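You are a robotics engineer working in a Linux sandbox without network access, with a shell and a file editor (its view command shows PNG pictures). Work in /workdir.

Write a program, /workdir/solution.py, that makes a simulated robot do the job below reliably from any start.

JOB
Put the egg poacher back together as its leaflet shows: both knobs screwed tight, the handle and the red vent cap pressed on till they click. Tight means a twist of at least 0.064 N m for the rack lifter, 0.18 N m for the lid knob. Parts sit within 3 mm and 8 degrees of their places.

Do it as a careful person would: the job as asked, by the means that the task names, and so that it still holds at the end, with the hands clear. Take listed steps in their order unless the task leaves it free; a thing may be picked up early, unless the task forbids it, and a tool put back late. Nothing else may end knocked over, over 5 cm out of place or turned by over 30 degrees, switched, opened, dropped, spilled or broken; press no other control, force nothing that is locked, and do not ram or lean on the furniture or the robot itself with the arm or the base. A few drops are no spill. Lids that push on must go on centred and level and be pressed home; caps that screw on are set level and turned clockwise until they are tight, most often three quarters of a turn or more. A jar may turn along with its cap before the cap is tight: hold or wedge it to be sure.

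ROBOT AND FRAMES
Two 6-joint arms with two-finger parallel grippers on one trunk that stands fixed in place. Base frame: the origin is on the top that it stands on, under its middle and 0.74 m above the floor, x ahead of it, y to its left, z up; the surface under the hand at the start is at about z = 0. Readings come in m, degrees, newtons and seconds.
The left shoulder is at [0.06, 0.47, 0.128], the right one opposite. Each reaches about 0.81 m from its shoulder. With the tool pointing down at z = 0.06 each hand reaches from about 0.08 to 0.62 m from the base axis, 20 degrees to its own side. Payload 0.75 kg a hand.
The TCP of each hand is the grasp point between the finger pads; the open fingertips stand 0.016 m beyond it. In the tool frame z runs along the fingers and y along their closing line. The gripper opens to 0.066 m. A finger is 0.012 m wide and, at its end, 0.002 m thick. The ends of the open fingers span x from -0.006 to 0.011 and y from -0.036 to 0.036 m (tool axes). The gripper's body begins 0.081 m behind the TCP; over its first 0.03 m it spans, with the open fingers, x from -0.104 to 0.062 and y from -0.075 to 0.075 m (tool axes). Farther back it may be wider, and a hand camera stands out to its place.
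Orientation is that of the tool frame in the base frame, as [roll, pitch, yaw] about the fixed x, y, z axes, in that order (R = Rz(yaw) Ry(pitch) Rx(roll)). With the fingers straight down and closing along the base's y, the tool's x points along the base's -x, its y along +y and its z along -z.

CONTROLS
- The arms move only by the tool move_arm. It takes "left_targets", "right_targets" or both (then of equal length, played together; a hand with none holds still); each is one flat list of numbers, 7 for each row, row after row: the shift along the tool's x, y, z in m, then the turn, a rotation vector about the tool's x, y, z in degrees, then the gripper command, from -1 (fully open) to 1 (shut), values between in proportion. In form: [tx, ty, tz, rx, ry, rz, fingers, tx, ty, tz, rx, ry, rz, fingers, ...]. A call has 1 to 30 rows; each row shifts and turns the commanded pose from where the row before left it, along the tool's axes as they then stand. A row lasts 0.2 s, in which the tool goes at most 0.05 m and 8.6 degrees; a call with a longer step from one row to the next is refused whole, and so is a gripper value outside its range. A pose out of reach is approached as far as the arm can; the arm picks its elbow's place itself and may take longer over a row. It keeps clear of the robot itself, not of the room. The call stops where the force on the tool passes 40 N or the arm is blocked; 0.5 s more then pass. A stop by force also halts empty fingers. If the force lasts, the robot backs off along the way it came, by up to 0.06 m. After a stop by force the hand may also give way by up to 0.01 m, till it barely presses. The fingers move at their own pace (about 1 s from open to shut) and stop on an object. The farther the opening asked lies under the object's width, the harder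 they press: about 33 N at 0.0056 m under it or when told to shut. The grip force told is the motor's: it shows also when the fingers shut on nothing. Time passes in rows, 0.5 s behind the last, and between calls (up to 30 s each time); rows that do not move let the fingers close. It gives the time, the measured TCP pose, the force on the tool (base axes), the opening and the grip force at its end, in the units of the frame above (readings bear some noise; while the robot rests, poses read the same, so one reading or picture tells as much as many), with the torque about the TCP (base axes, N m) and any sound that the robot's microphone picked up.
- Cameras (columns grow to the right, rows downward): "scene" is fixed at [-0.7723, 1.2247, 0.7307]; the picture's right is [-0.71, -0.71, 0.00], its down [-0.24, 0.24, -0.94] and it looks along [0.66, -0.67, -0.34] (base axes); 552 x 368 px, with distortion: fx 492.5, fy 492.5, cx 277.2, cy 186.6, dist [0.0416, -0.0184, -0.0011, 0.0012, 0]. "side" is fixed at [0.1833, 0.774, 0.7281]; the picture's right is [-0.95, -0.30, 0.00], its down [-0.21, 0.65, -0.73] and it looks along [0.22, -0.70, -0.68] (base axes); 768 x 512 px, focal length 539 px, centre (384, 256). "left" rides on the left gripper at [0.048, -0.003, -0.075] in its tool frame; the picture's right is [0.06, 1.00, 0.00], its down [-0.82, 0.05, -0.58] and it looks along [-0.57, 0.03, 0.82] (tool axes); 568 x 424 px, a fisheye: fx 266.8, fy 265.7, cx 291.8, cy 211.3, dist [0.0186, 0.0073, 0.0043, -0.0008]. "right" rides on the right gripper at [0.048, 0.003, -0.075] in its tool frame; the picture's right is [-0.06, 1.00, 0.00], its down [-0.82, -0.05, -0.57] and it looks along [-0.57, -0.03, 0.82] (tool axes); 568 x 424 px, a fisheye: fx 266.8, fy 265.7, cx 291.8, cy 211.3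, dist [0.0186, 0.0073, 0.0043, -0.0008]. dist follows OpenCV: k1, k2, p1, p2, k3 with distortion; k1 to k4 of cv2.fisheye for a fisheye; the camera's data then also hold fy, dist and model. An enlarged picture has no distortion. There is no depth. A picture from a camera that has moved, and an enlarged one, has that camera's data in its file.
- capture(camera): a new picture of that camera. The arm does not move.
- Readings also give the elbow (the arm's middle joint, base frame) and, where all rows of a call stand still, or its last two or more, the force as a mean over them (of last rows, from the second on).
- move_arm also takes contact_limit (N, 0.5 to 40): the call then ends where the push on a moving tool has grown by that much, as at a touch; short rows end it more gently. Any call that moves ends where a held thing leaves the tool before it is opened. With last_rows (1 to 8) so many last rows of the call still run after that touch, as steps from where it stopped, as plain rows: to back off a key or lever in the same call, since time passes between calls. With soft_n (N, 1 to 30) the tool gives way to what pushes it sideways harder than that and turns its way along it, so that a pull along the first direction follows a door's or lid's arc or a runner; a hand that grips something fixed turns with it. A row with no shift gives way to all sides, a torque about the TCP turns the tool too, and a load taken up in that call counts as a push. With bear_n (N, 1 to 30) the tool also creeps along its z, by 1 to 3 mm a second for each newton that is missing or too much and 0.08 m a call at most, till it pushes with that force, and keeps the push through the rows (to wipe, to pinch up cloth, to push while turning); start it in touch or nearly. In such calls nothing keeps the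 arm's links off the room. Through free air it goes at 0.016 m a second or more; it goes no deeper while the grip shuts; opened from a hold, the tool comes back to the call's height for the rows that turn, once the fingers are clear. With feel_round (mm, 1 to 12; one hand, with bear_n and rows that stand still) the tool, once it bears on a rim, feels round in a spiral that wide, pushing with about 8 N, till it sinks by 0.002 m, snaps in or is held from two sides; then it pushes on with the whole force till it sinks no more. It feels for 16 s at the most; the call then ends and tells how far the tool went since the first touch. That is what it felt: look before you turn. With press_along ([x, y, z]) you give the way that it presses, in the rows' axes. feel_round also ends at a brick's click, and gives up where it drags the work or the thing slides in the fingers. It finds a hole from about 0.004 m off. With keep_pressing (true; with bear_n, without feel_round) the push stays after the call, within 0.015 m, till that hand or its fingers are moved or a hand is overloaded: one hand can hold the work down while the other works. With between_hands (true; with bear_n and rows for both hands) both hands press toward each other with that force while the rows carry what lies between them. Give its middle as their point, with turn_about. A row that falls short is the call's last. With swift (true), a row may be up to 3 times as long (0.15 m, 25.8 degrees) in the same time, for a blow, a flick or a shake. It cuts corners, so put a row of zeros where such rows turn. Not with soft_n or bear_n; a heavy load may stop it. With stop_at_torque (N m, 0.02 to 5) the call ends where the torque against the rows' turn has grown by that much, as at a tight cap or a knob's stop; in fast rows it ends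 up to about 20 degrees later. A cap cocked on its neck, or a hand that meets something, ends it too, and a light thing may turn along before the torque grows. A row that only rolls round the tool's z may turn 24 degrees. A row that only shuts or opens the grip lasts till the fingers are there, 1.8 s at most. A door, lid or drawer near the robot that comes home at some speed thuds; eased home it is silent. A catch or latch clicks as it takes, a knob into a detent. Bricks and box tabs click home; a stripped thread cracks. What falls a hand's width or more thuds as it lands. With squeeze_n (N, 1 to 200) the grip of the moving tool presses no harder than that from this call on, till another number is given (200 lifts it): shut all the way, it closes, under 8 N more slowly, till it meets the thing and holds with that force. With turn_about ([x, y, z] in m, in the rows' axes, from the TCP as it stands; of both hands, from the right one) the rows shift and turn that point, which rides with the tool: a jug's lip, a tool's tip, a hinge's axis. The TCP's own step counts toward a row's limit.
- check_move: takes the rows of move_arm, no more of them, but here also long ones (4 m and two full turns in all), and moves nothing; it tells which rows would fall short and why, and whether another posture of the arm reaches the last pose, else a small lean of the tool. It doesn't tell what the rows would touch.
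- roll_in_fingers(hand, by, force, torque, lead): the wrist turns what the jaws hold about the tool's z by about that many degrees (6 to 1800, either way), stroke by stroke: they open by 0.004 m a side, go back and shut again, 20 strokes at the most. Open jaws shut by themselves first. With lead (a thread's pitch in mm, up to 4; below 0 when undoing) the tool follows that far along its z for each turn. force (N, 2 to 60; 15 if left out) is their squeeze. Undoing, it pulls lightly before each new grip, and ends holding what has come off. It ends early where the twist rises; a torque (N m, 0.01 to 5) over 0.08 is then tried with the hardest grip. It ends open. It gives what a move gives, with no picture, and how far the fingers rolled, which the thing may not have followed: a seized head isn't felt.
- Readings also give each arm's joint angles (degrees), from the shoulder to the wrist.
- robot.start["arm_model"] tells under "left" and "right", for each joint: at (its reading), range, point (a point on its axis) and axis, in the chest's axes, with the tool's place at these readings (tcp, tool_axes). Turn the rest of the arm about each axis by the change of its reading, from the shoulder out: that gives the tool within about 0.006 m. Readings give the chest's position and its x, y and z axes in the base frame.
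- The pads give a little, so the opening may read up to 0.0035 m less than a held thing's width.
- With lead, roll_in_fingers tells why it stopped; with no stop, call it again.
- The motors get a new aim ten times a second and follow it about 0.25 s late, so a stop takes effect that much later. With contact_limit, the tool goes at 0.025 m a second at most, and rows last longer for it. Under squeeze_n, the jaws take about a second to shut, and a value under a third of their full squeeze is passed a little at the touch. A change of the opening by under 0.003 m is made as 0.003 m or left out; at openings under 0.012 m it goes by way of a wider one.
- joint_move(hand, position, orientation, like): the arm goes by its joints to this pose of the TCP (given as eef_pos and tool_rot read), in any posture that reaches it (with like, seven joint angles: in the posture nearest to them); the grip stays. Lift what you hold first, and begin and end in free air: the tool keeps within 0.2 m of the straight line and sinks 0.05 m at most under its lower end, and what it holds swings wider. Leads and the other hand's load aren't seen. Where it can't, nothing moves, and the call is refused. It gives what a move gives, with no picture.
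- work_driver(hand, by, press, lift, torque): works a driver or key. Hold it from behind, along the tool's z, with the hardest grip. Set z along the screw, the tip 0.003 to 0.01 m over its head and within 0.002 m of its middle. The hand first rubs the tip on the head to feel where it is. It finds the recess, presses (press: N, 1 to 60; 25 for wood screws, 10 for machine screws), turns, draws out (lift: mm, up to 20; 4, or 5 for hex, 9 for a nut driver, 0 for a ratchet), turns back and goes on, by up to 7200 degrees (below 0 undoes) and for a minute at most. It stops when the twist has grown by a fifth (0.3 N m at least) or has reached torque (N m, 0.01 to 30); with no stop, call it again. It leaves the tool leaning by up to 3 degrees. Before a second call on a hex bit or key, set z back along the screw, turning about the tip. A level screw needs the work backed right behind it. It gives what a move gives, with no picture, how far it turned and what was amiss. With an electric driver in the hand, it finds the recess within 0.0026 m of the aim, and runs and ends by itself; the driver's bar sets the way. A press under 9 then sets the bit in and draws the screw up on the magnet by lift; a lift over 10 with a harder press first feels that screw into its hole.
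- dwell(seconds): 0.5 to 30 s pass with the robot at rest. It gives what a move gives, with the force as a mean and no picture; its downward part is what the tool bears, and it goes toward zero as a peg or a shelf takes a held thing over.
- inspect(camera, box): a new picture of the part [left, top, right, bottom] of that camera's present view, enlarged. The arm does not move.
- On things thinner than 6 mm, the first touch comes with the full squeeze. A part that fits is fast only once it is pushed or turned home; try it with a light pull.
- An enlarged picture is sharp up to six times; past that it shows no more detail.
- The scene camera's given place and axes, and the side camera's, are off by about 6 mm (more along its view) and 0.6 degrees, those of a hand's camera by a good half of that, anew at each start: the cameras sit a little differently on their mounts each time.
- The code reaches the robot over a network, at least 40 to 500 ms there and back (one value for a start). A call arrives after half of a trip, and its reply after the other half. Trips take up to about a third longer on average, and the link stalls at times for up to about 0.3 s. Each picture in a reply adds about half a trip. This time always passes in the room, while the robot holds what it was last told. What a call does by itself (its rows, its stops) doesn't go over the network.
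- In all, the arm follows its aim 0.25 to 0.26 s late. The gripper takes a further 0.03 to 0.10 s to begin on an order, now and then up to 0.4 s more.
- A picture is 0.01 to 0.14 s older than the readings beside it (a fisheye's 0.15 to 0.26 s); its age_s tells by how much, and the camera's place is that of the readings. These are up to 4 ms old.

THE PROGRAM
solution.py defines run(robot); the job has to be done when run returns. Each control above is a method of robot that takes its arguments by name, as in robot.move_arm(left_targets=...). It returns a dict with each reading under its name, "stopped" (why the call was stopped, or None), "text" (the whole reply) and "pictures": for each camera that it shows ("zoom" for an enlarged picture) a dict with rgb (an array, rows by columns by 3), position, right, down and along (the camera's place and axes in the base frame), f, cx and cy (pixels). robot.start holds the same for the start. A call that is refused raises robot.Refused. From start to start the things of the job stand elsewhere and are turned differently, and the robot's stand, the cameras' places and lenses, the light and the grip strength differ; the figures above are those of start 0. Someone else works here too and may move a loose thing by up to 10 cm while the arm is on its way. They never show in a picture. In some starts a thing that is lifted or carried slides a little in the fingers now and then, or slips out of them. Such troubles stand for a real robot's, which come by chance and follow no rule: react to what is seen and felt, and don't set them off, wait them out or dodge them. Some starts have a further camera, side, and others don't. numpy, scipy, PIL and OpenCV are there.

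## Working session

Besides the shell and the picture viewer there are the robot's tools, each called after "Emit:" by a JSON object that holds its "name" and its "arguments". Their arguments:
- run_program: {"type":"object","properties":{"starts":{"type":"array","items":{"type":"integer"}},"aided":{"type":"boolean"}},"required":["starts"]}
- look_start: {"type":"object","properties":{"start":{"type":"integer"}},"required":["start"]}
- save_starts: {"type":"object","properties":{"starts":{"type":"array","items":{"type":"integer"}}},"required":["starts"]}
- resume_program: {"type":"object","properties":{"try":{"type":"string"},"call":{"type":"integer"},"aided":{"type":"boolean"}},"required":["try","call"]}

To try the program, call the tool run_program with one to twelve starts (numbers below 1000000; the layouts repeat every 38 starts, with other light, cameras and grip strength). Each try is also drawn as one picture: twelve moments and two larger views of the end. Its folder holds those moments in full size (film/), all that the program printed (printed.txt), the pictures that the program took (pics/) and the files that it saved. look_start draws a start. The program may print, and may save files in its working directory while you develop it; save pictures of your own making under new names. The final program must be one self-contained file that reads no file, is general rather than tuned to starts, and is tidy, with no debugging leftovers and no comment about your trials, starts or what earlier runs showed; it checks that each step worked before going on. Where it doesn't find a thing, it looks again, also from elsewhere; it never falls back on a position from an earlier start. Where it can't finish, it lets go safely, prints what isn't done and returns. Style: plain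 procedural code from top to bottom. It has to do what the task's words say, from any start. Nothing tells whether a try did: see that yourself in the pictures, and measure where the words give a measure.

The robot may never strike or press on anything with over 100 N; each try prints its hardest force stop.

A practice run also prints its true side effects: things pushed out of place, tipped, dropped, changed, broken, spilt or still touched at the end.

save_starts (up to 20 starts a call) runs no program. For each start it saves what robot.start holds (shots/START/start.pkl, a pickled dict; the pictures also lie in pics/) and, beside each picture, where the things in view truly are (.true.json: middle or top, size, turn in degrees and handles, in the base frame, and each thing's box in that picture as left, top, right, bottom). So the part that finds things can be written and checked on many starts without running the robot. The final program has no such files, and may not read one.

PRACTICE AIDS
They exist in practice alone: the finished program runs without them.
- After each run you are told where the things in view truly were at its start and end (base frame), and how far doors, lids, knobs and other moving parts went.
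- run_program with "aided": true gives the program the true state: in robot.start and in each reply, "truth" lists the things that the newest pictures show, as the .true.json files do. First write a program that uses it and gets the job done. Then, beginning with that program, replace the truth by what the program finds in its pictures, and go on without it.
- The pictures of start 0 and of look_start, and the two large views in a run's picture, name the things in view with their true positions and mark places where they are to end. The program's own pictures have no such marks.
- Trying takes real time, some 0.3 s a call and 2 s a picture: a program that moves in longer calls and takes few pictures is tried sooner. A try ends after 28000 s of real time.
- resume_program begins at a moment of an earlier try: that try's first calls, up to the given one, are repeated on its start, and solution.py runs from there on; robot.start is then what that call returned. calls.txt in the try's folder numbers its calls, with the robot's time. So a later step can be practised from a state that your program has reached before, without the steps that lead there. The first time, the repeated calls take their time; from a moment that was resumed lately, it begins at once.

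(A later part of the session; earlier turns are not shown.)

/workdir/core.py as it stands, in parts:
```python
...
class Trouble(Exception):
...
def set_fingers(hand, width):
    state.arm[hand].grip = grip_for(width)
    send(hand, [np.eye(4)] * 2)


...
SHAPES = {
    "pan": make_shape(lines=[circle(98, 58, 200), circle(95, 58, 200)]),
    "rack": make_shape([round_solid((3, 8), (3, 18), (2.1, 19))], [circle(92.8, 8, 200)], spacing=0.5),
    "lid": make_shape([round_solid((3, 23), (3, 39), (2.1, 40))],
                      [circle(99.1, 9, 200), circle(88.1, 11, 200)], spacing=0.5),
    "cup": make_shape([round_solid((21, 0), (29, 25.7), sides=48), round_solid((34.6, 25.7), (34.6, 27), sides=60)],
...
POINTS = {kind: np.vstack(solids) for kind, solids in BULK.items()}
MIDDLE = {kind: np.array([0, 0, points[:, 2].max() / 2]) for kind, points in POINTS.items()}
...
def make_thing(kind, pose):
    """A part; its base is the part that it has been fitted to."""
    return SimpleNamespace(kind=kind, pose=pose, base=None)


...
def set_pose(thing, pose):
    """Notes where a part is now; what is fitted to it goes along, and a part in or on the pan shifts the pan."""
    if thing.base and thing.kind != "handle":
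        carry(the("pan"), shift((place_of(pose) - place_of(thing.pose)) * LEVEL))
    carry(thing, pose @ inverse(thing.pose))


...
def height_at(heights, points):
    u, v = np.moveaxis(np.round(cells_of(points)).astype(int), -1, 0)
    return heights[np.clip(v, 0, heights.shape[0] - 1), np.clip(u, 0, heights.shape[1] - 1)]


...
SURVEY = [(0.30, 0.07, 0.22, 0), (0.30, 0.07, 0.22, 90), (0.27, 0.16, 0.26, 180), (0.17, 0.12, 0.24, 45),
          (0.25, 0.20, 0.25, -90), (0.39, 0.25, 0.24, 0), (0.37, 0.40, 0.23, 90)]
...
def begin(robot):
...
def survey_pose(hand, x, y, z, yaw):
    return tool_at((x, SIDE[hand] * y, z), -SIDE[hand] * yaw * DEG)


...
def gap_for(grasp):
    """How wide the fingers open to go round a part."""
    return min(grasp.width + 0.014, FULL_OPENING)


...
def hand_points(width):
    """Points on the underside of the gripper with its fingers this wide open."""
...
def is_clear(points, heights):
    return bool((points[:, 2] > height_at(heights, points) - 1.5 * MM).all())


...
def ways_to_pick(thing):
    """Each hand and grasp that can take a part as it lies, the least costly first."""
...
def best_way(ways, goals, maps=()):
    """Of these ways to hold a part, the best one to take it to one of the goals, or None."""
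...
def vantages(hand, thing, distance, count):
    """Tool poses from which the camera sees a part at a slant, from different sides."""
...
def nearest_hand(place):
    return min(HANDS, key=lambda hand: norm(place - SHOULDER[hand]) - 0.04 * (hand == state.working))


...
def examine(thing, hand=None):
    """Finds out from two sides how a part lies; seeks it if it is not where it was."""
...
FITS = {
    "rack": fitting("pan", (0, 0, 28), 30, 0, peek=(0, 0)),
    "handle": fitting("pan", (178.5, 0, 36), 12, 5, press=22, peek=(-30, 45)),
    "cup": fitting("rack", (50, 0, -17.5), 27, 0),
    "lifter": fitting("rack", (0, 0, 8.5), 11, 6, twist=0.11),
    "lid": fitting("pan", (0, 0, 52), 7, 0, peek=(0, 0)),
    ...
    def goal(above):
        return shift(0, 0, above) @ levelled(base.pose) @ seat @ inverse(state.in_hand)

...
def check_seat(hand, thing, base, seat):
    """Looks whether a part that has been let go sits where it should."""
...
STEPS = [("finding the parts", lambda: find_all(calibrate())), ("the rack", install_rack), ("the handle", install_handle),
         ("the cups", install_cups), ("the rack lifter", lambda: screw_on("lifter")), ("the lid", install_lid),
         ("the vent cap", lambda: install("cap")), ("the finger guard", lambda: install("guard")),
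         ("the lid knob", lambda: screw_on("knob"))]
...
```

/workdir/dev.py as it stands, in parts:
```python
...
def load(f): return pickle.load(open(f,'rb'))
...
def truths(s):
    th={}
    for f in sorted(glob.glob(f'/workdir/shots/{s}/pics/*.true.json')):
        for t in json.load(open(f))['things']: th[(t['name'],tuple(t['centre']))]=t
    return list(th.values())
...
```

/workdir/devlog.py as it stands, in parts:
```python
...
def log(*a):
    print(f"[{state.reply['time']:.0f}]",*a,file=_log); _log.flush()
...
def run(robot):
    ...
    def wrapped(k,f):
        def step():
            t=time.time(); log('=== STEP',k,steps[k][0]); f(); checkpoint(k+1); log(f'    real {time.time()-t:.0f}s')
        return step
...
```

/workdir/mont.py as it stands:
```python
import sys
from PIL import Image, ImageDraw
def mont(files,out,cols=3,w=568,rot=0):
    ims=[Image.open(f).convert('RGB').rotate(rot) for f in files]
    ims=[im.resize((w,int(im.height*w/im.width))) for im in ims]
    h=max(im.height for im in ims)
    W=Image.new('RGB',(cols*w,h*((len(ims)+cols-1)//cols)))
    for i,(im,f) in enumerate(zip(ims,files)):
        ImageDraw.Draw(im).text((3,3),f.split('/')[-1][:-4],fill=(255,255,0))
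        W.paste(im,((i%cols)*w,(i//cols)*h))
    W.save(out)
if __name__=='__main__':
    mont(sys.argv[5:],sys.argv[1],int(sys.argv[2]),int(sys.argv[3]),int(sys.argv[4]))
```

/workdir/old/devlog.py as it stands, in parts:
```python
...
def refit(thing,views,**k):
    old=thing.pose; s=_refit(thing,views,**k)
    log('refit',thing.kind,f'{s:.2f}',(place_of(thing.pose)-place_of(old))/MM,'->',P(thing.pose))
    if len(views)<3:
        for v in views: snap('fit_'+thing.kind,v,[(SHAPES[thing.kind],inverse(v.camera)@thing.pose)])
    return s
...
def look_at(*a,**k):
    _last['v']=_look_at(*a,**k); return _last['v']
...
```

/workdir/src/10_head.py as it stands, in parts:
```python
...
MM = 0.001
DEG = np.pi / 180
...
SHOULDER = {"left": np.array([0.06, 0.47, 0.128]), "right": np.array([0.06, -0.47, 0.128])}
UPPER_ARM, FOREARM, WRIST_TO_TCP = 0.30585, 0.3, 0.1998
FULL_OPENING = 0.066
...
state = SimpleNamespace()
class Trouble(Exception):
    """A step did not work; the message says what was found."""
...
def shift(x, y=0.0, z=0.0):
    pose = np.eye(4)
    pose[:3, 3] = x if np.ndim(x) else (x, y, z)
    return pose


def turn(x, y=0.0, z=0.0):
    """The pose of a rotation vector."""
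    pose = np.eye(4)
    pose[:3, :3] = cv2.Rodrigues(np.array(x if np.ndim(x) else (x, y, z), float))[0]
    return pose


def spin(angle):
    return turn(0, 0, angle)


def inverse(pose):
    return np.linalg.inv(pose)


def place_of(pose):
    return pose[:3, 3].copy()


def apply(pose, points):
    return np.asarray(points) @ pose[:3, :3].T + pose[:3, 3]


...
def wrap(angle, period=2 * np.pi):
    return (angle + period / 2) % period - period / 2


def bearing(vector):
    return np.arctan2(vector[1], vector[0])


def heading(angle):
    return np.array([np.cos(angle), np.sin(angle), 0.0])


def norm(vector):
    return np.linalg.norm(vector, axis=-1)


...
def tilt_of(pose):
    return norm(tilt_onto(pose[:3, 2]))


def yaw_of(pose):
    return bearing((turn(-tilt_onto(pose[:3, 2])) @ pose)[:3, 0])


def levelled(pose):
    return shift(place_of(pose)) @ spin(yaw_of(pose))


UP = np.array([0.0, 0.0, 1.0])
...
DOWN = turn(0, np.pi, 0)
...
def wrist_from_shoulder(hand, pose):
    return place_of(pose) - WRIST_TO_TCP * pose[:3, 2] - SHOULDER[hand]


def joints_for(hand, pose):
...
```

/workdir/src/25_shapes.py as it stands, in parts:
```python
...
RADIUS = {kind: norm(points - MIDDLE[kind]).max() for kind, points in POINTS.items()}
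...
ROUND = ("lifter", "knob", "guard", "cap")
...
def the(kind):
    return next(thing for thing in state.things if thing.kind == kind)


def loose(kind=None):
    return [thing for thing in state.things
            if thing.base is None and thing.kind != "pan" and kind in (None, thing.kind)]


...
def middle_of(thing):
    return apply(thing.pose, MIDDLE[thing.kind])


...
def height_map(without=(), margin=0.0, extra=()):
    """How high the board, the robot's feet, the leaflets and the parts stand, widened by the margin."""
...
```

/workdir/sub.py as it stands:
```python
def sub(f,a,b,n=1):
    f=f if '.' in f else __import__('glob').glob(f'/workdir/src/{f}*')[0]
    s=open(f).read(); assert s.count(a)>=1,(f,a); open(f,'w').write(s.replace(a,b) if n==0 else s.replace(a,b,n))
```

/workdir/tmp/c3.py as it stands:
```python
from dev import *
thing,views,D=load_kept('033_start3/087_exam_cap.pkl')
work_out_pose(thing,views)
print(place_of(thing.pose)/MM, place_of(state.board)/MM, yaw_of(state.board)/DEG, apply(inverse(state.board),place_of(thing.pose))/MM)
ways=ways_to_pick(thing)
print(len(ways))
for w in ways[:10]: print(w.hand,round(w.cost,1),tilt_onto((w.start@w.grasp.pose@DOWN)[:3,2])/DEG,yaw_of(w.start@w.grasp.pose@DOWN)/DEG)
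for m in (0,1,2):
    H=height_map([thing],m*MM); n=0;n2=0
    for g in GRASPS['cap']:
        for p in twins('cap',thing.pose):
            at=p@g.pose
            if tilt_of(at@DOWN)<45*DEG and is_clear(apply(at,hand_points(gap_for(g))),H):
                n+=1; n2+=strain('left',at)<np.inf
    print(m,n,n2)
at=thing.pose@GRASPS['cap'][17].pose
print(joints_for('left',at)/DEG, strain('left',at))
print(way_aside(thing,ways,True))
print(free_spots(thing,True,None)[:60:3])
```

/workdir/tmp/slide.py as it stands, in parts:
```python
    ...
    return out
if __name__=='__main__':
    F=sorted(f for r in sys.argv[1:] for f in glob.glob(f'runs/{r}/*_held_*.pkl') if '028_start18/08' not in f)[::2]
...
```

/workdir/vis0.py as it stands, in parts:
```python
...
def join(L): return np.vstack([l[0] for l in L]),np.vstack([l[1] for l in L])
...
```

```bash
cd /workdir && grep -h "PICK cup" runs/028_*/log.txt runs/033_*/log.txt | awk '{print $4,$7}' | sort | uniq -c; grep "PICK cup.*w0.006" runs/028_*/log.txt runs/033_*/log.txt | cut -c1-220; echo; for f in runs/028_*/log.txt runs/033_*/log.txt; do echo -n "$f "; awk '/refit rack/{split($0,a,"yaw"); r=a[2]; last="rack"; next} /refit cup/{ if(last=="rack"){split($0,a,"yaw"); d=(a[2]-r+720-45)%90; if(d>45)d-=90; printf "%.1f ", d}; last=""; next} {last=""}' $f; echo; done
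```

```text
     35 left w0.003
      8 left w0.006
     11 right w0.003
     12 right w0.006
runs/028_start0/log.txt:[303] PICK cup right cost 6.4 w0.006 [201.5 -33.2  52.4] tilt[  5.  -11.9] yaw112.5v => [382.5 -52.7  62.8] tilt[ -3.2 -12.6] yaw75.5v
runs/028_start14/log.txt:[496] PICK cup right cost 6.4 w0.006 [193.8  -1.8  49.4] tilt[  5.  -12.1] yaw112.4v => [373.2 -45.3  62.1] tilt[ -3.2 -12.7] yaw75.6v
runs/028_start18/log.txt:[307] PICK cup right cost 6.4 w0.006 [200.9  -5.4  51.1] tilt[  4.6 -12.1] yaw110.8v => [378.5 -51.7  62.3] tilt[ -3.1 -12.6] yaw75.8v
runs/028_start21/log.txt:[290] PICK cup right cost 6.4 w0.006 [198.5   1.5  51.4] tilt[  4.7 -12.1] yaw111.4v => [376.  -48.3  62.3] tilt[ -2.9 -12.6] yaw77.0v
runs/028_start21/log.txt:[354] PICK cup left cost 7.5 w0.006 [256.   89.2  49.7] tilt[9.7 8.7] yaw41.7v => [305.8 -48.1  61.2] tilt[ -5.8 -11.4] yaw-117.7v
runs/028_start22/log.txt:[444] PICK cup right cost 6.3 w0.006 [196.5  -1.4  51.1] tilt[  4.7 -12.1] yaw111.3v => [376.7 -46.   62. ] tilt[ -3.1 -12.6] yaw76.0v
runs/028_start22/log.txt:[516] PICK cup left cost 7.5 w0.006 [253.6  84.3  50. ] tilt[10.1  8.2] yaw38.9v => [304.6 -46.5  62.5] tilt[ -6.1 -11.2] yaw-118.8v
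runs/028_start22/log.txt:[594] PICK cup left cost 9.0 w0.006 [120.3 257.1  32.5] tilt[  4.2 -31.8] yaw-60.9v => [371.5   6.9  62.7] tilt[  0.5 -13.2] yaw-89.3v
runs/033_start1/log.txt:[293] PICK cup right cost 6.4 w0.006 [202.2   2.3  50.9] tilt[  4.8 -12.1] yaw111.6v => [376.9 -45.6  60.3] tilt[ -2.7 -12.8] yaw78.4v
runs/033_start1/log.txt:[362] PICK cup left cost 7.4 w0.006 [257.8  89.4  49. ] tilt[10.1  8.2] yaw39.0v => [305.3 -47.9  60.6] tilt[ -5.6 -11.5] yaw-116.5v
runs/033_start10/log.txt:[531] PICK cup right cost 7.2 w0.006 [219.  -19.4  51.2] tilt[11.9 -5.3] yaw156.1v => [332.3 -27.   61.6] tilt[-11.3  -6. ] yaw28.6v
runs/033_start11/log.txt:[348] PICK cup right cost 6.3 w0.006 [203.   26.7  52.3] tilt[  4.3 -12.2] yaw109.5v => [375.5 -42.1  62.8] tilt[ -4.7 -12.2] yaw69.2v
runs/033_start12/log.txt:[480] PICK cup left cost 7.6 w0.006 [260.3  88.1  50.1] tilt[10.1  8.2] yaw38.9v => [314.5 -44.7  65. ] tilt[ -7.  -10.6] yaw-123.5v
runs/033_start13/log.txt:[426] PICK cup right cost 7.5 w0.006 [152.5  32.3  40.1] tilt[-10.2   8.1] yaw-38.7v => [365.2 -52.7  62.5] tilt[ -2.6 -12.7] yaw78.9v
runs/033_start3/log.txt:[366] PICK cup right cost 7.1 w0.006 [217.8 -19.4  50.1] tilt[11.9 -5.2] yaw156.5v => [330.7 -29.7  63.2] tilt[-11.4  -5.5] yaw27.4v
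runs/033_start4/log.txt:[474] PICK cup right cost 7.0 w0.006 [222.8 -19.6  52. ] tilt[11.9 -5. ] yaw157.2v => [325.9 -30.1  63.2] tilt[-10.7  -6.2] yaw32.5v
runs/033_start5/log.txt:[451] PICK cup right cost 6.4 w0.006 [205.4   3.2  51.7] tilt[  4.9 -12. ] yaw112.2v => [379.8 -49.2  62.5] tilt[ -3.7 -12.6] yaw73.9v
runs/033_start5/log.txt:[524] PICK cup left cost 7.5 w0.006 [262.6  86.9  51.6] tilt[10.1  8.3] yaw39.4v => [309.4 -46.7  62.4] tilt[ -6.6 -10.9] yaw-120.8v
runs/033_start7/log.txt:[676] PICK cup left cost 6.8 w0.006 [176.6 336.7  39.3] tilt[ 3.9 12.4] yaw-107.8v => [348.6  37.8  61.9] tilt[-4.5 12.5] yaw-69.1v
runs/033_start8/log.txt:[319] PICK cup left cost 9.6 w0.006 [118.4  54.1  36.9] tilt[11.8 11.3] yaw-172.9v => [401.4 -28.5  63.5] tilt[-10.2 -13.1] yaw15.3v

runs/028_start0/log.txt -1.3 2.9 -0.7 -4.9 
runs/028_start14/log.txt 0.6 0.0 -1.2 -2.0 
runs/028_start18/log.txt -0.2 2.5 5.3 -0.9 
runs/028_start21/log.txt -0.2 0.1 0.8 -2.2 
runs/028_start22/log.txt -0.7 -0.5 -1.0 -0.4 
runs/028_start6/log.txt -0.8 1.6 -2.0 -3.8 
runs/033_start1/log.txt -1.1 -1.2 1.2 -1.5 
runs/033_start10/log.txt 1.5 0.1 1.6 1.9 
runs/033_start11/log.txt -0.4 -0.2 -0.6 2.9 
runs/033_start12/log.txt 0.0 2.2 2.4 -4.8 
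runs/033_start13/log.txt 1.7 -1.6 1.6 1.3 
runs/033_start3/log.txt 1.5 2.0 -1.6 0.6 
runs/033_start4/log.txt 1.3 2.5 -1.9 1.2 
runs/033_start5/log.txt -1.0 1.1 2.2 1.0 
runs/033_start7/log.txt 0.7 1.6 1.0 -1.1 
runs/033_start8/log.txt 0.7 
```

```bash
cd /workdir && cat > tmp/cupyaw.py <<'EOF'
from dev import *
import re
for run in sorted(glob.glob('runs/028_*')+glob.glob('runs/033_*')):
    L=open(run+'/log.txt').read().split('\n'); out=[]; last=''; w=None
    for l in L:
        if 'PICK cup' in l: w=l.split()[3][0]+('T' if 'w0.003' in l else 'R')
        if 'refit cup' in l and 'refit rack' in last:
            n=int(re.search(r'#(\d+)',l).group(1)); D=load(glob.glob(f'{run}/{n:03d}_*.pkl')[0]); T=D['truth']
            est=float(l.split('yaw')[-1]); estr=float(last.split('yaw')[-1])
            p=np.array([float(x) for x in l.split('-> [')[1].split(']')[0].split()])*MM
            rack=[t for t in T if 'rack' in t['name'].split()[-1]]; cups=[t for t in T if t['name'].endswith('cup')]
            c=min(cups,key=lambda t:norm(np.array(t['centre'][:2])-p[:2]))
            out.append(f"{w} est{wrap(est-estr-45,90):+.1f} true{wrap(c['yaw']-rack[0]['yaw']-45,90):+.0f}" if rack else f'{w} ?')
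        last=l
    print(run[5:],' | '.join(out))
EOF
./py tmp/cupyaw.py
```

```text
028_start0 rR est-1.3 true-3 | rT est+2.9 true+2 | lT est-0.7 true-2 | lT est-4.9 true-1
028_start14 rR est+0.6 true-1 | lT est+0.0 true+0 | lT est-1.2 true+0 | lT est-2.0 true-1
028_start18 rR est-0.2 true-1 | rT est+2.5 true+1 | lT est+5.3 true+0 | lT est-0.9 true+0
028_start21 rR est-0.2 true-1 | lR est+0.1 true+0 | lT est+0.8 true+0 | lT est-2.2 true+1
028_start22 rR est-0.7 true-1 | lR est-0.5 true-2 | lR est-1.0 true+1 | lT est-0.4 true+1
028_start6 rT est-0.8 true+0 | rT est+1.6 true+0 | lT est-2.0 true+0 | lT est-3.8 true-2
033_start1 rR est-1.1 true-2 | lR est-1.2 true-3 | lT est+1.2 true+3 | lT est-1.5 true-2
033_start10 rT est+1.5 true+0 | rR est+0.1 true+2 | lT est+1.6 true+0 | lT est+1.9 true+2
033_start11 rR est-0.4 true-2 | lT est-0.2 true+0 | lT est-0.6 true-1 | lT est+2.9 true+1
033_start12 rT est+0.0 true+0 | lR est+2.2 true+1 | lT est+2.4 true+2 | lT est-4.8 true+0
033_start13 rR est+1.7 true+0 | lT est-1.6 true-1 | lT est+1.6 true+3 | lT est+1.3 true+1
033_start3 rT est+1.5 true+0 | rR est+2.0 true+1 | lT est-1.6 true+1 | lT est+0.6 true+1
033_start4 rT est+1.3 true+1 | rR est+2.5 true+2 | lT est-1.9 true+0 | lT est+1.2 true+1
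033_start5 rR est-1.0 true-2 | lR est+1.1 true-1 | lT est+2.2 true+3 | lT est+1.0 true+0
033_start7 rT est+0.7 true+0 | lT est+1.6 true+0 | lT est+1.0 true+3 | lR est-1.1 true-5
033_start8 lR est+0.7 true+4
```

```bash
cd /workdir && sed -n 52,69p runs/033_start8/log.txt | cut -c1-250; python3 mont.py tmp/a.png 3 450 0 runs/033_start8/02[6-9]_*.jpg runs/033_start8/03[0-4]_*.jpg
```

```text
[304]     real 77s
[304] === STEP 3 the cups
[319] #27 exam cup True 0.56 key 0.81 [-0.2  0.   0.6] -> [116.1  88.2  -1.7] tilt[ 0.  -0.1] yaw125.9 true[3 0 2] t0
[319] PICK cup left cost 9.6 w0.006 [118.4  54.1  36.9] tilt[11.8 11.3] yaw-172.9v => [401.4 -28.5  63.5] tilt[-10.2 -13.1] yaw15.3v
[326] #28 refit cup 0.90 [-1.   0.6 -0.8] -> [115.2  88.8  -2.5] tilt[ 0.  -0.2] yaw125.9
[335]   sink True [0.6 0.2 1.6] 36:4 24:4 12:4 6:5 4:4 1:4 -2:3
[340] #29 held cup 0.73 [-0.8  1.7  0.1] [-3.4  1.2 -0.9] w 0.006 true[ 4 -1  3] t4
[352] #30 held cup 0.76 [-0.   0.2 -0.4] [-0.5  0.3  0.2] w 0.006 true[ 2 -3  1] t1
[353] #31 refit rack 0.76 [-0.6  0.8 -0.3] -> [373.1 -25.3  42. ] tilt[ 0.1 -0.2] yaw179.2
[361]   sink True [-0.2 -1.2  2.6] 8:5 2:0 -3:3
[362] #32 held cup 0.80 [ 0.3  0.2 -0.6] [-0.3 -0.1 -0.4] w 0.006 true[ 2 -3  0] t1
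[372]   sink True [ 0.1  0.5 -1.1] 24:4 14:4 6:4 4:9 2:4 1:6 1:5
[381] #33 refit rack 0.28 [0. 0. 0.] -> [373.1 -25.3  42. ] tilt[ 0.1 -0.2] yaw179.2
[381] #34 refit cup 0.79 [-1.4  5.9  0.6] -> [406.6 -55.2  25.2] tilt[-0.1 -0.6] yaw-45.1
[381] TROUBLE the cup does not sit right [400.8 -31.3 100. ] tilt[-13.2 -15.1] yaw14.2v F[4.1, -6.5, -4.4] T[0.08, 0.01, 0.02] w0.066 
[399] #37 exam pan True 0.88 key 0.71 [-3.2  3.6  0.8] -> [370.6 -21.8  14.3] tilt[-0.  -0.1] yaw-90.0 true[  2 -17  -2] t0
[410] #39 exam cup True 0.87 key 0.9 [-1.  -0.5  0.9] -> [405.6 -55.8  26. ] tilt[-0. -0.] yaw-38.1 true[ 2 -2 -1] t0
[410] MAKE WAY cup True
```

View /workdir/tmp/a.png

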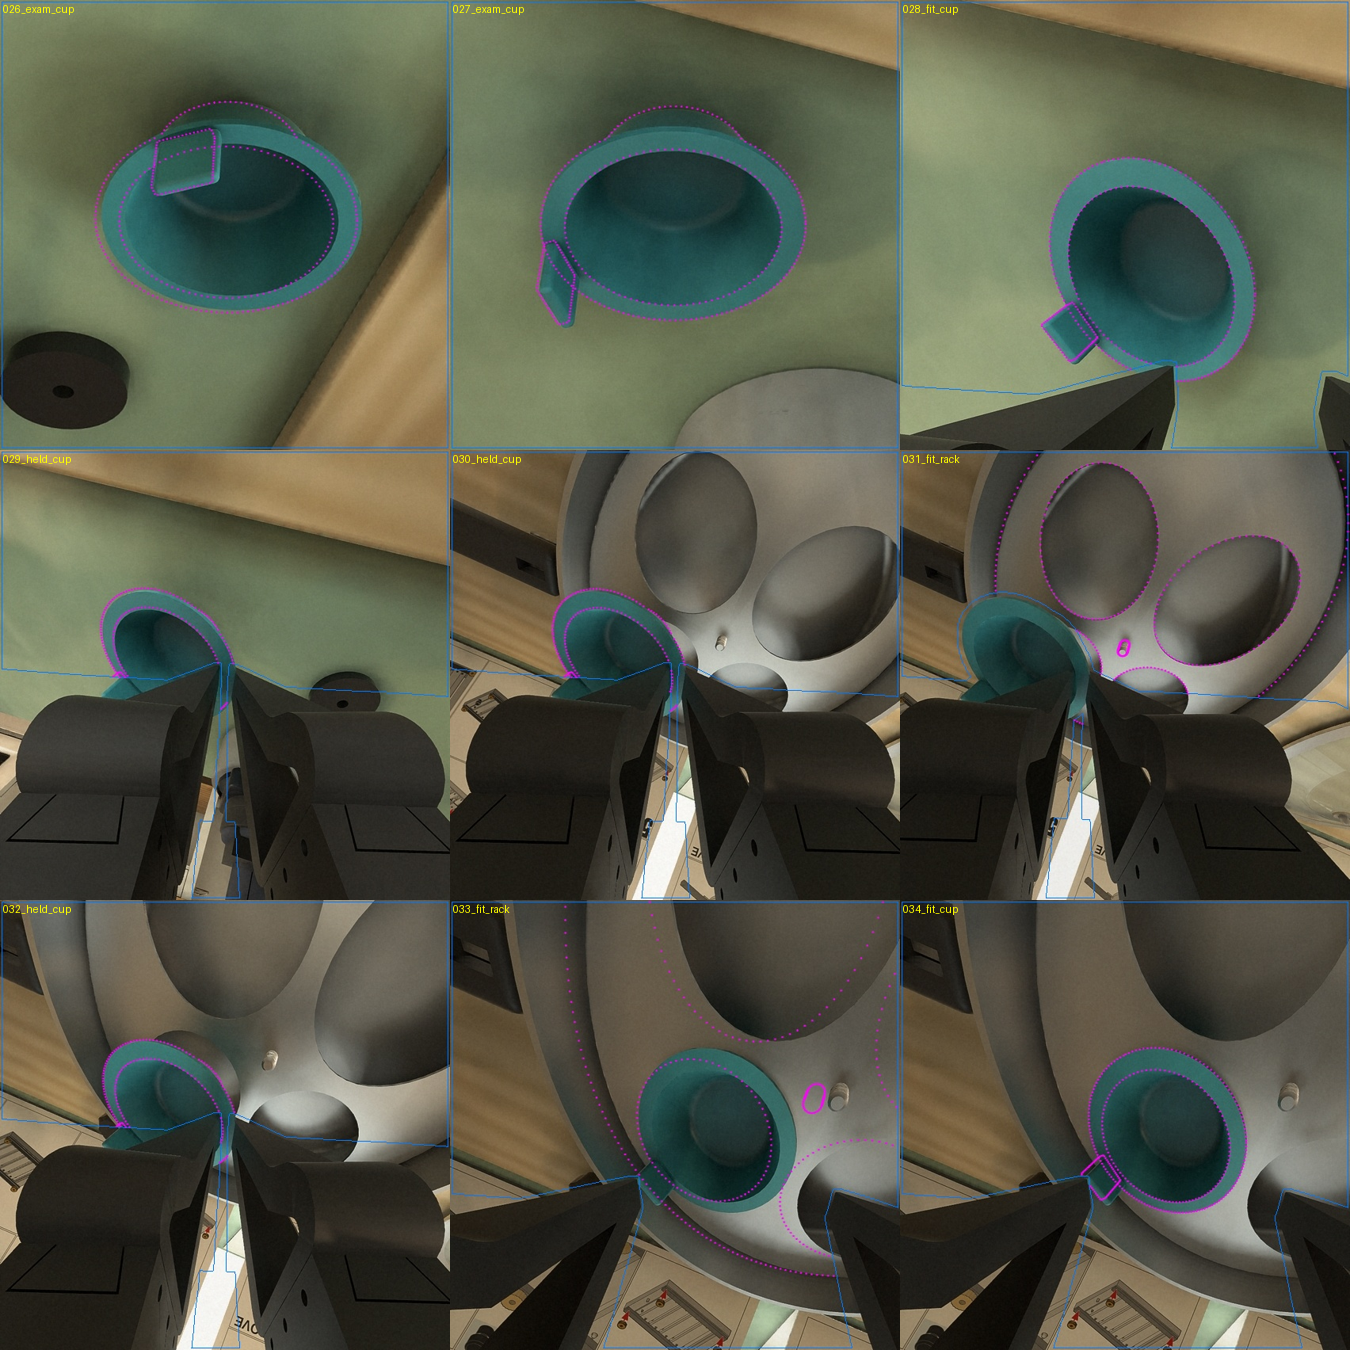

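```bash
cd /workdir && head -5 runs/033_start13/calls.txt | cut -c1-200; grep -l "leant on" runs/*/log.txt runs/*/printed.txt 2>/dev/null; grep -h calibration runs/033_*/log.txt runs/028*/log.txt | sed 's/.*} //' ; cat > tmp/wall.py <<'EOF'
from dev import *
p=shift(.2791,-.3173,.1255)@turn(-1.1*DEG,-20.5*DEG,0)@spin(-2.3*DEG)@DOWN
q=joints_for('right',p); print(q/DEG, (SHOULDER['right']+UPPER_ARM*(np.sin(q[1])*heading(q[0])+np.cos(q[1])*UP))/MM)
for s in range(0,28):
    try: S=load(f'shots/{s}/start.pkl')
    except: continue
    b=[t for t in truths(s) if 'board' in t['name']][0]
    lf=[t for t in truths(s) if 'leaflet' in t['name']]
    print(s,b['centre'],b['yaw'],np.round(S['pictures']['scene']['position'],3),[ (t['name'][:6],t['centre'][:2]) for t in lf][:3])
for st in SURVEY:
    q=joints_for('right',survey_pose('right',*st)); print(st,q/DEG,UPPER_ARM*np.sin(q[1])*np.sin(q[0])/MM)
EOF
./py tmp/wall.py
```

```text
1 3.3 s move_arm
2 4.5 s move_arm
3 5.8 s dwell
4 6.0 s capture
5 9.6 s move_arm
runs/033_start13/log.txt
[351.7  19.4   0. ] tilt[0. 0.] yaw0.7 cast [1.03, 1.04]
[351.7  17.4   0. ] tilt[0. 0.] yaw0.1 cast [1.01, 1.0]
[349.3  43.3   0. ] tilt[0. 0.] yaw0.1 cast [1.06, 1.03]
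[351.7  17.9   0. ] tilt[0. 0.] yaw0.3 cast [1.06, 1.02]
[354.1  44.    0. ] tilt[0. 0.] yaw0.4 cast [1.06, 1.01]
[349.6  15.3   0. ] tilt[0. 0.] yaw-0.4 cast [1.08, 1.03]
[353.5  16.4   0. ] tilt[0. 0.] yaw0.3 cast [1.09, 1.06]
[353.   18.4   0. ] tilt[0. 0.] yaw0.7 cast [1.06, 1.03]
[345.3  18.1   0. ] tilt[0. 0.] yaw0.3 cast [1.04, 1.01]
[348.3  16.3   0. ] tilt[0. 0.] yaw0.6 cast [1.04, 1.05]
[348.  -17.1   0. ] tilt[0. 0.] yaw0.7 cast [1.05, 1.03]
[342.7  16.    0. ] tilt[0. 0.] yaw0.3 cast [1.03, 1.02]
[349.4   8.6   0. ] tilt[0. 0.] yaw-0.7 cast [1.04, 1.02]
[347.6  17.3   0. ] tilt[0. 0.] yaw0.4 cast [1.04, 1.02]
[344.1  12.2   0. ] tilt[0. 0.] yaw-0.5 cast [1.0, 1.0]
[351.   17.6   0. ] tilt[0. 0.] yaw0.5 cast [1.0, 1.02]
[ 46.37 -11.48 124.05 -18.92  55.26  57.86] [  17.99 -514.07  427.73]
0 [0.35, -0.016, 0.006] -89.0 [-0.77  1.23  0.73] [('egg po', [0.644, 0.235]), ('grease', [0.644, -0.205])]
1 [0.35, 0.015, 0.006] -90.0 [0.1  0.89 0.48] [('egg po', [0.644, 0.235]), ('grease', [0.644, -0.205])]
2 [0.35, 0.015, 0.006] -90.0 [0.36 0.92 0.37] [('grease', [0.644, -0.205]), ('egg po', [0.644, 0.235])]
3 [0.35, 0.015, 0.006] -90.0 [0.06 0.91 0.53] [('grease', [0.644, -0.205]), ('egg po', [0.644, 0.235])]
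4 [0.35, 0.015, 0.006] -90.0 [0.03 0.9  0.41] [('grease', [0.644, -0.205]), ('egg po', [0.644, 0.235])]
5 [0.35, 0.015, 0.006] -90.0 [0.11 0.92 0.47] [('egg po', [0.641, 0.272]), ('grease', [0.644, -0.205])]
6 [0.353, 0.017, 0.006] -90.0 [-0.03  0.88  0.49] [('egg po', [0.644, 0.235]), ('grease', [0.644, -0.205])]
7 [0.35, 0.015, 0.006] -90.0 [-0.36  0.62  0.53] [('grease', [0.644, -0.205]), ('egg po', [0.644, 0.235])]
8 [0.35, 0.015, 0.006] -90.0 [0.59 0.86 0.43] [('grease', [0.644, -0.205]), ('egg po', [0.641, 0.249])]
9 [0.35, -0.035, 0.006] -90.0 [0.64 0.75 0.54] [('egg po', [0.644, 0.185]), ('grease', [0.644, -0.255])]
10 [0.35, 0.015, 0.006] -90.0 [0.23 0.96 0.43] [('grease', [0.644, -0.205]), ('egg po', [0.644, 0.235])]
11 [0.349, 0.041, 0.006] -90.0 [-0.16  1.14  0.68] [('grease', [0.644, -0.205]), ('egg po', [0.644, 0.235])]
12 [0.35, 0.015, 0.006] -90.0 [0.11 0.88 0.56] [('grease', [0.644, -0.205]), ('egg po', [0.644, 0.235])]
13 [0.354, 0.044, 0.006] -90.0 [0.57 0.84 0.49] [('grease', [0.644, -0.205]), ('egg po', [0.644, 0.235])]
14 [0.35, 0.015, 0.006] -90.0 [0.18 0.95 0.52] [('grease', [0.644, -0.205]), ('egg po', [0.644, 0.235])]
15 [0.344, 0.012, 0.006] -90.0 [0.59 0.83 0.53] [('grease', [0.644, -0.205]), ('egg po', [0.644, 0.235])]
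16 [0.35, 0.015, 0.006] -90.0 [0.04 0.9  0.46] [('egg po', [0.644, 0.235]), ('grease', [0.644, -0.205])]
17 [0.35, 0.015, 0.006] -90.0 [0.53 0.86 0.55] [('egg po', [0.644, 0.235]), ('grease', [0.644, -0.205])]
18 [0.35, 0.015, 0.006] -90.0 [0.62 0.87 0.44] [('grease', [0.644, -0.205]), ('egg po', [0.644, 0.235])]
19 [0.354, 0.004, 0.006] -90.0 [0.23 0.9  0.57] [('grease', [0.644, -0.205]), ('egg po', [0.644, 0.235])]
20 [0.35, 0.015, 0.006] -90.0 [-0.06  1.18  0.66] [('grease', [0.644, -0.205]), ('egg po', [0.644, 0.235])]
21 [0.35, 0.015, 0.006] -90.0 [0.38 0.92 0.38] [('egg po', [0.644, 0.235]), ('grease', [0.644, -0.205])]
22 [0.35, 0.015, 0.006] -90.0 [-0.01  0.88  0.53] [('egg po', [0.644, 0.235]), ('grease', [0.644, -0.205])]
23 [0.35, 0.015, 0.006] -90.0 [0.17 0.92 0.44] [('egg po', [0.644, 0.235]), ('grease', [0.644, -0.205])]
24 [0.35, -0.035, 0.006] -90.0 [-0.34  0.64  0.57] [('egg po', [0.644, 0.185]), ('grease', [0.644, -0.255])]
25 [0.35, -0.035, 0.006] -90.0 [0.43 0.88 0.35] [('egg po', [0.644, 0.185]), ('grease', [0.644, -0.255])]
26 [0.35, 0.015, 0.006] -90.0 [-0.11  0.83  0.52] [('grease', [0.644, -0.205]), ('egg po', [0.644, 0.235])]
27 [0.35, 0.015, 0.006] -90.0 [0.12 0.89 0.48] [('grease', [0.644, -0.205]), ('egg po', [0.644, 0.235])]
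(0.3, 0.07, 0.22, 0) [59.04 33.48 49.49 -0.   97.03 59.04] 144.68461052495414
(0.3, 0.07, 0.22, 90) [ 59.04  33.48  49.49   0.    97.03 -30.96] 144.6846105249541
(0.27, 0.16, 0.26, 180) [  55.89   14.5    68.67    0.     96.83 -124.11] 63.388099049976205
(0.17, 0.12, 0.24, 45) [72.55 12.69 74.75 -0.   92.56 27.55] 64.08833813639329
(0.25, 0.2, 0.25, -90) [ 54.87   5.75  80.9   -0.    93.34 144.87] 25.075413393143098
(0.39, 0.25, 0.24, 0) [33.69 18.57 67.25 -0.   94.18 33.69] 54.03297888718192
(0.37, 0.4, 0.23, 90) [ 12.72   3.34  87.33   0.    89.33 -77.28] 3.9263133824096106
```

```bash
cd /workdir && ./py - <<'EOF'
from sub import sub
sub('50','''def gap_for(grasp):
    """How wide the fingers open to go round a part."""
    return min(grasp.width + 0.014, FULL_OPENING)


@cache''','''# From roomy to tight: how far the hand keeps from other things, how much wider than the part it opens, the cost.
CLEARANCES = ((6 * MM, 0.014, 0), (2 * MM, 0.014, 5), (0, 0.008, 15))


@cache''')
sub('50','''def strain(hand, pose):
    """What it costs the arm to stand at this pose; infinite where it can't."""
    span = norm(wrist_from_shoulder(hand, pose))
    if span > 0.601:
        return np.inf
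    q = joints_for(hand, pose) - state.arm[hand].offsets
    lowest = -8 if hand == "right" else -45
    if q[1] < lowest * DEG or abs(q[5])''','''def maps_round(thing):
    return [height_map([thing], margin) for margin, _, _ in CLEARANCES]


def clearance(at, grasp, maps):
    """What the room round the hand at this pose costs, and how wide the fingers may open there."""
    for heights, (_, play, cost) in zip(maps, CLEARANCES):
        gap = min(grasp.width + play, FULL_OPENING)
        if is_clear(apply(at, hand_points(gap)), heights):
            return cost, gap
    return np.inf, None


def is_at_wall(hand, pose):
    """Whether the right elbow comes near the wall beside it."""
    q = joints_for(hand, pose)
    return hand == "right" and UPPER_ARM * np.sin(q[1]) * np.sin(q[0]) < -0.025


def strain(hand, pose):
    """What it costs the arm to stand at this pose; infinite where it can't."""
    span = norm(wrist_from_shoulder(hand, pose))
    if span > 0.601 or is_at_wall(hand, pose):
        return np.inf
    q = joints_for(hand, pose) - state.arm[hand].offsets
    if q[1] < -45 * DEG or abs(q[5])''')
sub('50','''def stand(hand, grasp, poses, maps):''','''def off_wall(hand, pose):
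    """The pose moved out from the shoulder till the elbow is clear of the wall."""
    while is_at_wall(hand, pose):
        pose = shift(5 * MM * heading(bearing(wrist_from_shoulder(hand, pose)))) @ pose
    return pose


def stand(hand, grasp, poses, maps):''')
sub('50','''        for heights, fine in zip(maps, (np.inf, 5)):
            if cost < best[0] and not is_clear(apply(at, hand_points(gap_for(grasp))), heights):
                cost += fine
''','''        if maps and cost < best[0]:
            cost += clearance(at, grasp, maps)[0]
''')
sub('50','''    maps = [height_map([thing], margin) for margin in (2 * MM, 6 * MM)]
    poses = twins''','''    maps = maps_round(thing)
    poses = twins''')
sub('50','''                ways.append(SimpleNamespace(cost=cost + grasp.cost, hand=hand, grasp=grasp, start=pose))''',
'''                gap = clearance(pose @ grasp.pose, grasp, maps)[1]
                ways.append(SimpleNamespace(cost=cost + grasp.cost, hand=hand, grasp=grasp, start=pose, gap=gap))''')
sub('50','''    maps = [height_map([thing], margin) for margin in (2 * MM, 6 * MM)]
    spots''','''    maps = maps_round(thing)[:2]
    spots''')
sub('60','''    start, end = (shift(0, 0, max(level - pose[2, 3], 0)) @ pose for pose in (now, goal))''',
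'''    start, end = (off_wall(hand, shift(0, 0, max(level - pose[2, 3], 0)) @ pose) for pose in (now, goal))''')
sub('60','''    if end[2, 3] - goal[2, 3] > 5 * MM:''','''    if norm(place_of(end) - place_of(goal)) > 5 * MM:''')
sub('60','''set_fingers(hand, gap_for(grasp))''','''set_fingers(hand, way.gap)''')
sub('60','''    for other in sorted(loose(), key=lambda other: norm(middle_of(other) - middle_of(thing)) - RADIUS[other.kind])[:3]:
        if other is not thing:
''','''    for other in sorted(loose(), key=lambda other: distance_between(thing, other)):
        if other is not thing and distance_between(thing, other) < 0.06:
''')
sub('25','''def carry(thing, change):''','''def distance_between(thing, other):
    """About how wide the gap between two parts is."""
    return norm(middle_of(thing) - middle_of(other)) - RADIUS[thing.kind] - RADIUS[other.kind]


def carry(thing, change):''')
sub('70','''def check_seat(hand, thing, base, seat):
    """Looks whether a part that has been let go sits where it should."""
    view = look_at(hand, middle_of(thing), max(RADIUS[thing.kind] + 0.03, 0.08))
    thing.pose = base.pose @ seat
    if thing.kind != "lid":
        refit(base, [view], side=3 * MM, yaw=1 * DEG)
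        thing.pose = base.pose @ seat
    share = refit(thing, [view], side=3 * MM, height=2.5 * MM, tilt=2 * DEG)
    miss = inverse(levelled(base.pose) @ seat) @ thing.pose
    if (share < 0.4 or norm(place_of(miss)[:2]) > 5 * MM or miss[2, 3] > 4 * MM
            or tilt_of(miss) * RADIUS[thing.kind] > 3 * MM):
        raise Trouble(f"the {thing.kind} does not sit right")
''','''def resting(thing, seat):
    """Where a part comes to rest that is let go on this seat."""
    how = FITS[thing.kind]
    return levelled(the(how.base).pose) @ shift(0, 0, how.rest) @ seat


def sits_on(thing, seat, turned):
    """Whether a part, as last seen, rests on this seat, turned by no more than that."""
    miss = inverse(resting(thing, seat)) @ thing.pose
    return (norm(place_of(miss)[:2]) < 5 * MM and miss[2, 3] < 4 * MM and tilt_of(miss) * RADIUS[thing.kind] < 3 * MM
            and (thing.kind in ROUND or abs(yaw_of(miss)) < turned))


def is_seen_on(hand, thing, seat):
    """Looks from where the hand is whether a part that has been let go sits where it should."""
    view = look_at(hand, middle_of(thing), max(RADIUS[thing.kind] + 0.03, 0.08))
    thing.pose = resting(thing, seat)
    if thing.kind != "lid":
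        refit(the(FITS[thing.kind].base), [view], side=3 * MM, yaw=1 * DEG)
        thing.pose = resting(thing, seat)
    share = refit(thing, [view], side=3 * MM, height=2.5 * MM, tilt=2 * DEG)
    return share > 0.4 and sits_on(thing, seat, 4 * DEG)
''')
sub('70','''    examine(thing)
    way = best_way([way for way in ways_to_pick(thing) if way.grasp.fits]''','''    examine(thing)
    if not how.press and any(norm(place_of(thing.pose) - place_of(resting(thing, seat))) < 0.015 for seat in seats):
        examine(base, state.working)
        if any(sits_on(thing, seat, 6 * DEG) for seat in seats):
            thing.base = base
            return True
    way = best_way([way for way in ways_to_pick(thing) if way.grasp.fits]''')
sub('70','''    else:
        check_seat(way.hand, thing, base, shift(0, 0, how.rest) @ seat)
''','''    elif not is_seen_on(way.hand, thing, seat):
        return False
''')
EOF
./build.sh devlog.py && ./py tmp/c3.py 2>&1 | head -14; cat build.sh; grep -n "def truths" -A6 dev.py | head -3; ls tmp/*.py | tr '\n' ' '
```

```text
[327.62 464.4    0.47] [349.61  15.34   0.  ] -0.4235174372156062 [-25.31 448.89   0.47]
8
left 15.6 [-0.  0.  0.] 90.16889415720493
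left 16.2 [10.    0.03  0.  ] 90.16882451426164
left 16.7 [-10.    -0.03   0.  ] 90.1689638001508
left 17.2 [20.    0.06  0.  ] 90.16875379696631
left 17.3 [-20.    -0.06   0.  ] 90.16903451745397
left 18.4 [-30.    -0.09   0.  ] 90.16910745080271
left 18.7 [30.    0.09  0.  ] 90.16868086363118
left 20.7 [-40.    -0.12   0.  ] -89.83081611427747
Traceback (most recent call last):
  File "/workdir/tmp/c3.py", line 13, in <module>
    if tilt_of(at@DOWN)<45*DEG and is_clear(apply(at,hand_points(gap_for(g))),H):
                                                                 ^^^^^^^
#!/bin/bash
cd /workdir; cat src/*.py > core.py; cat core.py "$@" > solution.py; python3 -c "import ast;ast.parse(open('solution.py').read())"
10:def truths(s):
11-    th={}
12-    for f in sorted(glob.glob(f'/workdir/shots/{s}/pics/*.true.json')):
tmp/c1.py tmp/c2.py tmp/c3.py tmp/c4.py tmp/c5.py tmp/c6.py tmp/c7.py tmp/c8.py tmp/cal.py tmp/cal2.py tmp/cal3.py tmp/capsize.py tmp/col.py tmp/cupyaw.py tmp/d1.py tmp/d_close.py tmp/d_survey.py tmp/drops.py tmp/e1.py tmp/e2.py tmp/e20.py tmp/e21.py tmp/e22.py tmp/e3.py tmp/e4.py tmp/e5.py tmp/e6.py tmp/e7.py tmp/e8.py tmp/e9.py tmp/fing.py tmp/held.py tmp/k.py tmp/p1.py tmp/slide.py tmp/sol_028.py tmp/t.py tmp/t1.py tmp/t2.py tmp/t3.py tmp/t4.py tmp/t5.py tmp/tab.py tmp/v1.py tmp/wall.py tmp/yaws.py 
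```

```bash
cd /workdir && cat tmp/p1.py; nproc; python3 - <<'EOF'
import json,glob
f=sorted(glob.glob('/workdir/shots/2/pics/*.true.json'))[0]
for t in json.load(open(f))['things'][:14]: print(t)
EOF
```

```text
from dev import *
for s,V in surveys():
    if s not in (27,14,9): continue
    find_all(V); print('start',s)
    t=time.time(); g=pan_goal(); state.reserved,b=in_the_way(g); print(' goal',place_of(g)/MM,[x.kind for x in b],round(time.time()-t,1))
    for th in state.things:
        t=time.time(); vs=vantages(nearest_hand(middle_of(th)),th,.17+.3*RADIUS[th.kind],2); t1=time.time()-t
        if th.kind=='pan': continue
        t=time.time(); w=ways_to_pick(th); t2=time.time()-t; t=time.time(); a=way_aside(th,w)
        print('  ',th.kind,place_of(th.pose)/MM,[round(yaw_of(v@DOWN)/DEG) for v in vs],len(w),w and (w[0].hand,round(w[0].cost,1)),a and place_of(a.goal)/MM,round(t1,1),round(t2,1),round(time.time()-t,1))
2
{'name': 'poacher pan', 'centre': [0.405, -0.001, 0.041], 'size': [0.23, 0.199, 0.058], 'yaw': -90.0, 'tilt': 0, 'foot_top_z': [0.012, 0.07], 'box': [91, 97, 248, 254]}
{'name': 'poacher rack', 'centre': [0.267, -0.318, 0.022], 'size': [0.186, 0.186, 0.02], 'yaw': 136.0, 'tilt': 0, 'foot_top_z': [0.012, 0.032], 'box': [-20, -4, 82, 149]}
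{'name': 'poaching cup', 'centre': [0.155, 0.343, 0.027], 'size': [0.069, 0.066, 0.043], 'yaw': -72.0, 'tilt': 20, 'foot_top_z': [-0.007, 0.062], 'box': [437, -21, 512, 53]}
{'name': 'poaching cup', 'centre': [0.235, 0.213, 0.034], 'size': [0.069, 0.066, 0.043], 'yaw': -125.0, 'tilt': 0, 'foot_top_z': [0.012, 0.055], 'box': [320, 17, 395, 89]}
{'name': 'poaching cup', 'centre': [0.122, -0.068, 0.022], 'size': [0.069, 0.066, 0.043], 'yaw': 152.0, 'tilt': 0, 'foot_top_z': [0.0, 0.043], 'box': [68, -80, 166, 4]}
{'name': 'poaching cup', 'centre': [0.131, 0.087, 0.022], 'size': [0.069, 0.066, 0.043], 'yaw': 1.0, 'tilt': 0, 'foot_top_z': [0.0, 0.043], 'box': [206, -80, 280, -17]}
{'name': 'poacher lid', 'centre': [0.41, 0.25, 0.032], 'size': [0.198, 0.198, 0.04], 'yaw': -90.0, 'tilt': 0, 'foot_top_z': [0.012, 0.052], 'box': [279, 121, 427, 257]}
{'name': 'finger guard', 'centre': [0.205, -0.08, 0.016], 'size': [0.044, 0.044, 0.008], 'yaw': -90.0, 'tilt': 0, 'foot_top_z': [0.012, 0.02], 'box': [92, -1, 138, 47]}
{'name': 'rack lifter', 'centre': [0.256, -0.131, 0.024], 'size': [0.021, 0.021, 0.024], 'yaw': -180.0, 'tilt': 0, 'foot_top_z': [0.012, 0.037], 'box': [69, 53, 96, 78]}
{'name': 'lid knob', 'centre': [0.49, -0.13, 0.027], 'size': [0.038, 0.038, 0.029], 'yaw': -90.0, 'tilt': 0, 'foot_top_z': [0.012, 0.041]}
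{'name': 'vent cap', 'centre': [0.342, 0.414, 0.02], 'size': [0.015, 0.015, 0.015], 'yaw': -139.0, 'tilt': 0, 'foot_top_z': [0.012, 0.027], 'box': [470, 165, 484, 179]}
{'name': 'poacher handle', 'centre': [0.48, -0.261, 0.021], 'size': [0.149, 0.024, 0.018], 'yaw': -90.0, 'tilt': 0, 'foot_top_z': [0.012, 0.03], 'box': [32, 184, 89, 210]}
{'name': 'poacher board', 'centre': [0.35, 0.015, 0.006], 'size': [0.88, 0.35, 0.012], 'yaw': -90.0, 'tilt': 0, 'foot_top_z': [0.0, 0.012], 'box': [-23, 3, 548, 257]}
{'name': 'grease filter leaflet', 'centre': [0.644, -0.205, 0.133], 'size': [0.42, 0.193, 0.265], 'yaw': -90.0, 'tilt': 0, 'foot_top_z': [0.0, 0.265], 'box': [-10, 235, 209, 415]}
```

```bash
cd /workdir && cat > tmp/mc.py <<'EOF'
from dev import *
import core as C
def setup(s):
    begin(SimpleNamespace(start=load('/workdir/shots/0/start.pkl')))
    T=truths(s); b=[t for t in T if 'board' in t['name']][0]
    state.board=shift(b['centre'][0],b['centre'][1],0)@spin((b['yaw']+90)*DEG)
    for t in T:
        k=t['name'].split()[-1]
        if k not in SHAPES: continue
        R=spin(t['yaw']*DEG+(np.pi/2 if k=='cup' else 0))
        if t['tilt']>5: p=shift(t['centre'])@turn(0,-t['tilt']*DEG,0)@R@shift(-MIDDLE[k])
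        else: p=shift(t['centre'][0],t['centre'][1],t['foot_top_z'][0])@R@shift(-.016 if k=='pan' else 0)
        state.things.append(make_thing(k,p))
    return len(state.things)==12
events=[]
def someone(thing):
    H=height_map([thing]); 
    for _ in range(200):
        d=rng.uniform(.03,.1)*heading(rng.uniform(0,7)); p=levelled(shift(d)@thing.pose)
        pts=np.vstack([apply(p,(POINTS[thing.kind]-MIDDLE[thing.kind])*f+MIDDLE[thing.kind]) for f in (1.03,.7,.4,0)]); h=height_at(H,pts)
        if h.max()<.0125 and (h.max()==h.min() or h[len(pts)//4:].min()>.01) and .08<p[0,3]<.52 and abs(p[1,3])<.5:
            p[2,3]=h.max(); thing.pose=p; events.append(f'moved {thing.kind} {place_of(p)/MM}'); return
def examine(thing,hand=None):
    h=hand or nearest_hand(middle_of(thing)); state.working=h
    n=len(vantages(h,thing,0.17+0.3*RADIUS[thing.kind],2))
    if n<2: events.append(f'!vantages {n} {thing.kind} {h}')
    if id(thing) in victims: victims.remove(id(thing)); someone(thing)
def pick(thing,way):
    thing.pose=way.start; state.load=thing; state.working=way.hand; state.grasp=way.grasp
    if way.cost>20: events.append(f'{thing.kind} cost {way.cost:.0f} gap {way.gap-way.grasp.width:.3f}')
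def put_down(hand,pose): state.load.pose=pose; events.append(f'aside {state.load.kind}'); state.load=None
def offer(hand,base,seat): state.load.pose=base.pose@seat; state.load=None
def drag_pan(goal): set_pose(the('pan'),goal)
def free_the_hand(): events.append('!trouble '+str(sys.exc_info()[1]))
for f in (examine,pick,put_down,offer,drag_pan,free_the_hand): setattr(C,f.__name__,f)
C.press_home=C.let_go=lambda *a:None
C.is_seen_on=C.screw_down=C.square_up=lambda *a:True
C.print=lambda *a:None
if __name__=='__main__':
  for seed in map(int,sys.argv[1:]):
    s=seed%28; rng=np.random.default_rng(seed); events.clear()
    if not setup(s): print(seed,'incomplete',len(state.things)); continue
    victims=[id(t) for t in state.things if t.kind!='pan' and seed>=28 and rng.random()<.5]
    t=time.time()
    try:
        for n,f in STEPS[1:]: f()
        r='ok'
    except Trouble as e: r=f'FAIL {e}'
    ev=[e for e in events if r!='ok' or not e.startswith('moved')]
    print(seed,s,r,f'{time.time()-t:.0f}s',ev,flush=True)
EOF
(./py tmp/mc.py $(seq 0 2 27) > tmp/mc0.txt 2>&1 &  ./py tmp/mc.py $(seq 1 2 27) > tmp/mc1.txt 2>&1; wait); sort -n tmp/mc0.txt tmp/mc1.txt | cut -c1-250
```

```text
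0 0 ok 2s []
1 1 ok 2s []
2 2 ok 2s []
3 3 ok 2s []
4 4 ok 2s []
5 5 ok 2s []
6 6 ok 2s ['aside handle']
7 7 ok 2s []
8 8 ok 2s []
9 9 ok 2s ['aside knob', 'aside lifter', 'aside lifter']
10 10 ok 2s []
11 11 ok 2s ['aside knob']
12 12 ok 2s []
13 13 ok 2s []
14 14 ok 2s ['aside knob']
15 15 ok 2s []
16 16 ok 2s []
17 17 ok 2s []
18 18 ok 2s []
19 19 ok 2s []
20 20 ok 2s ['aside knob']
21 21 ok 2s []
22 22 ok 2s []
23 23 ok 2s []
24 24 ok 2s []
25 25 ok 2s ['aside knob']
26 26 ok 2s []
27 27 ok 2s []
```

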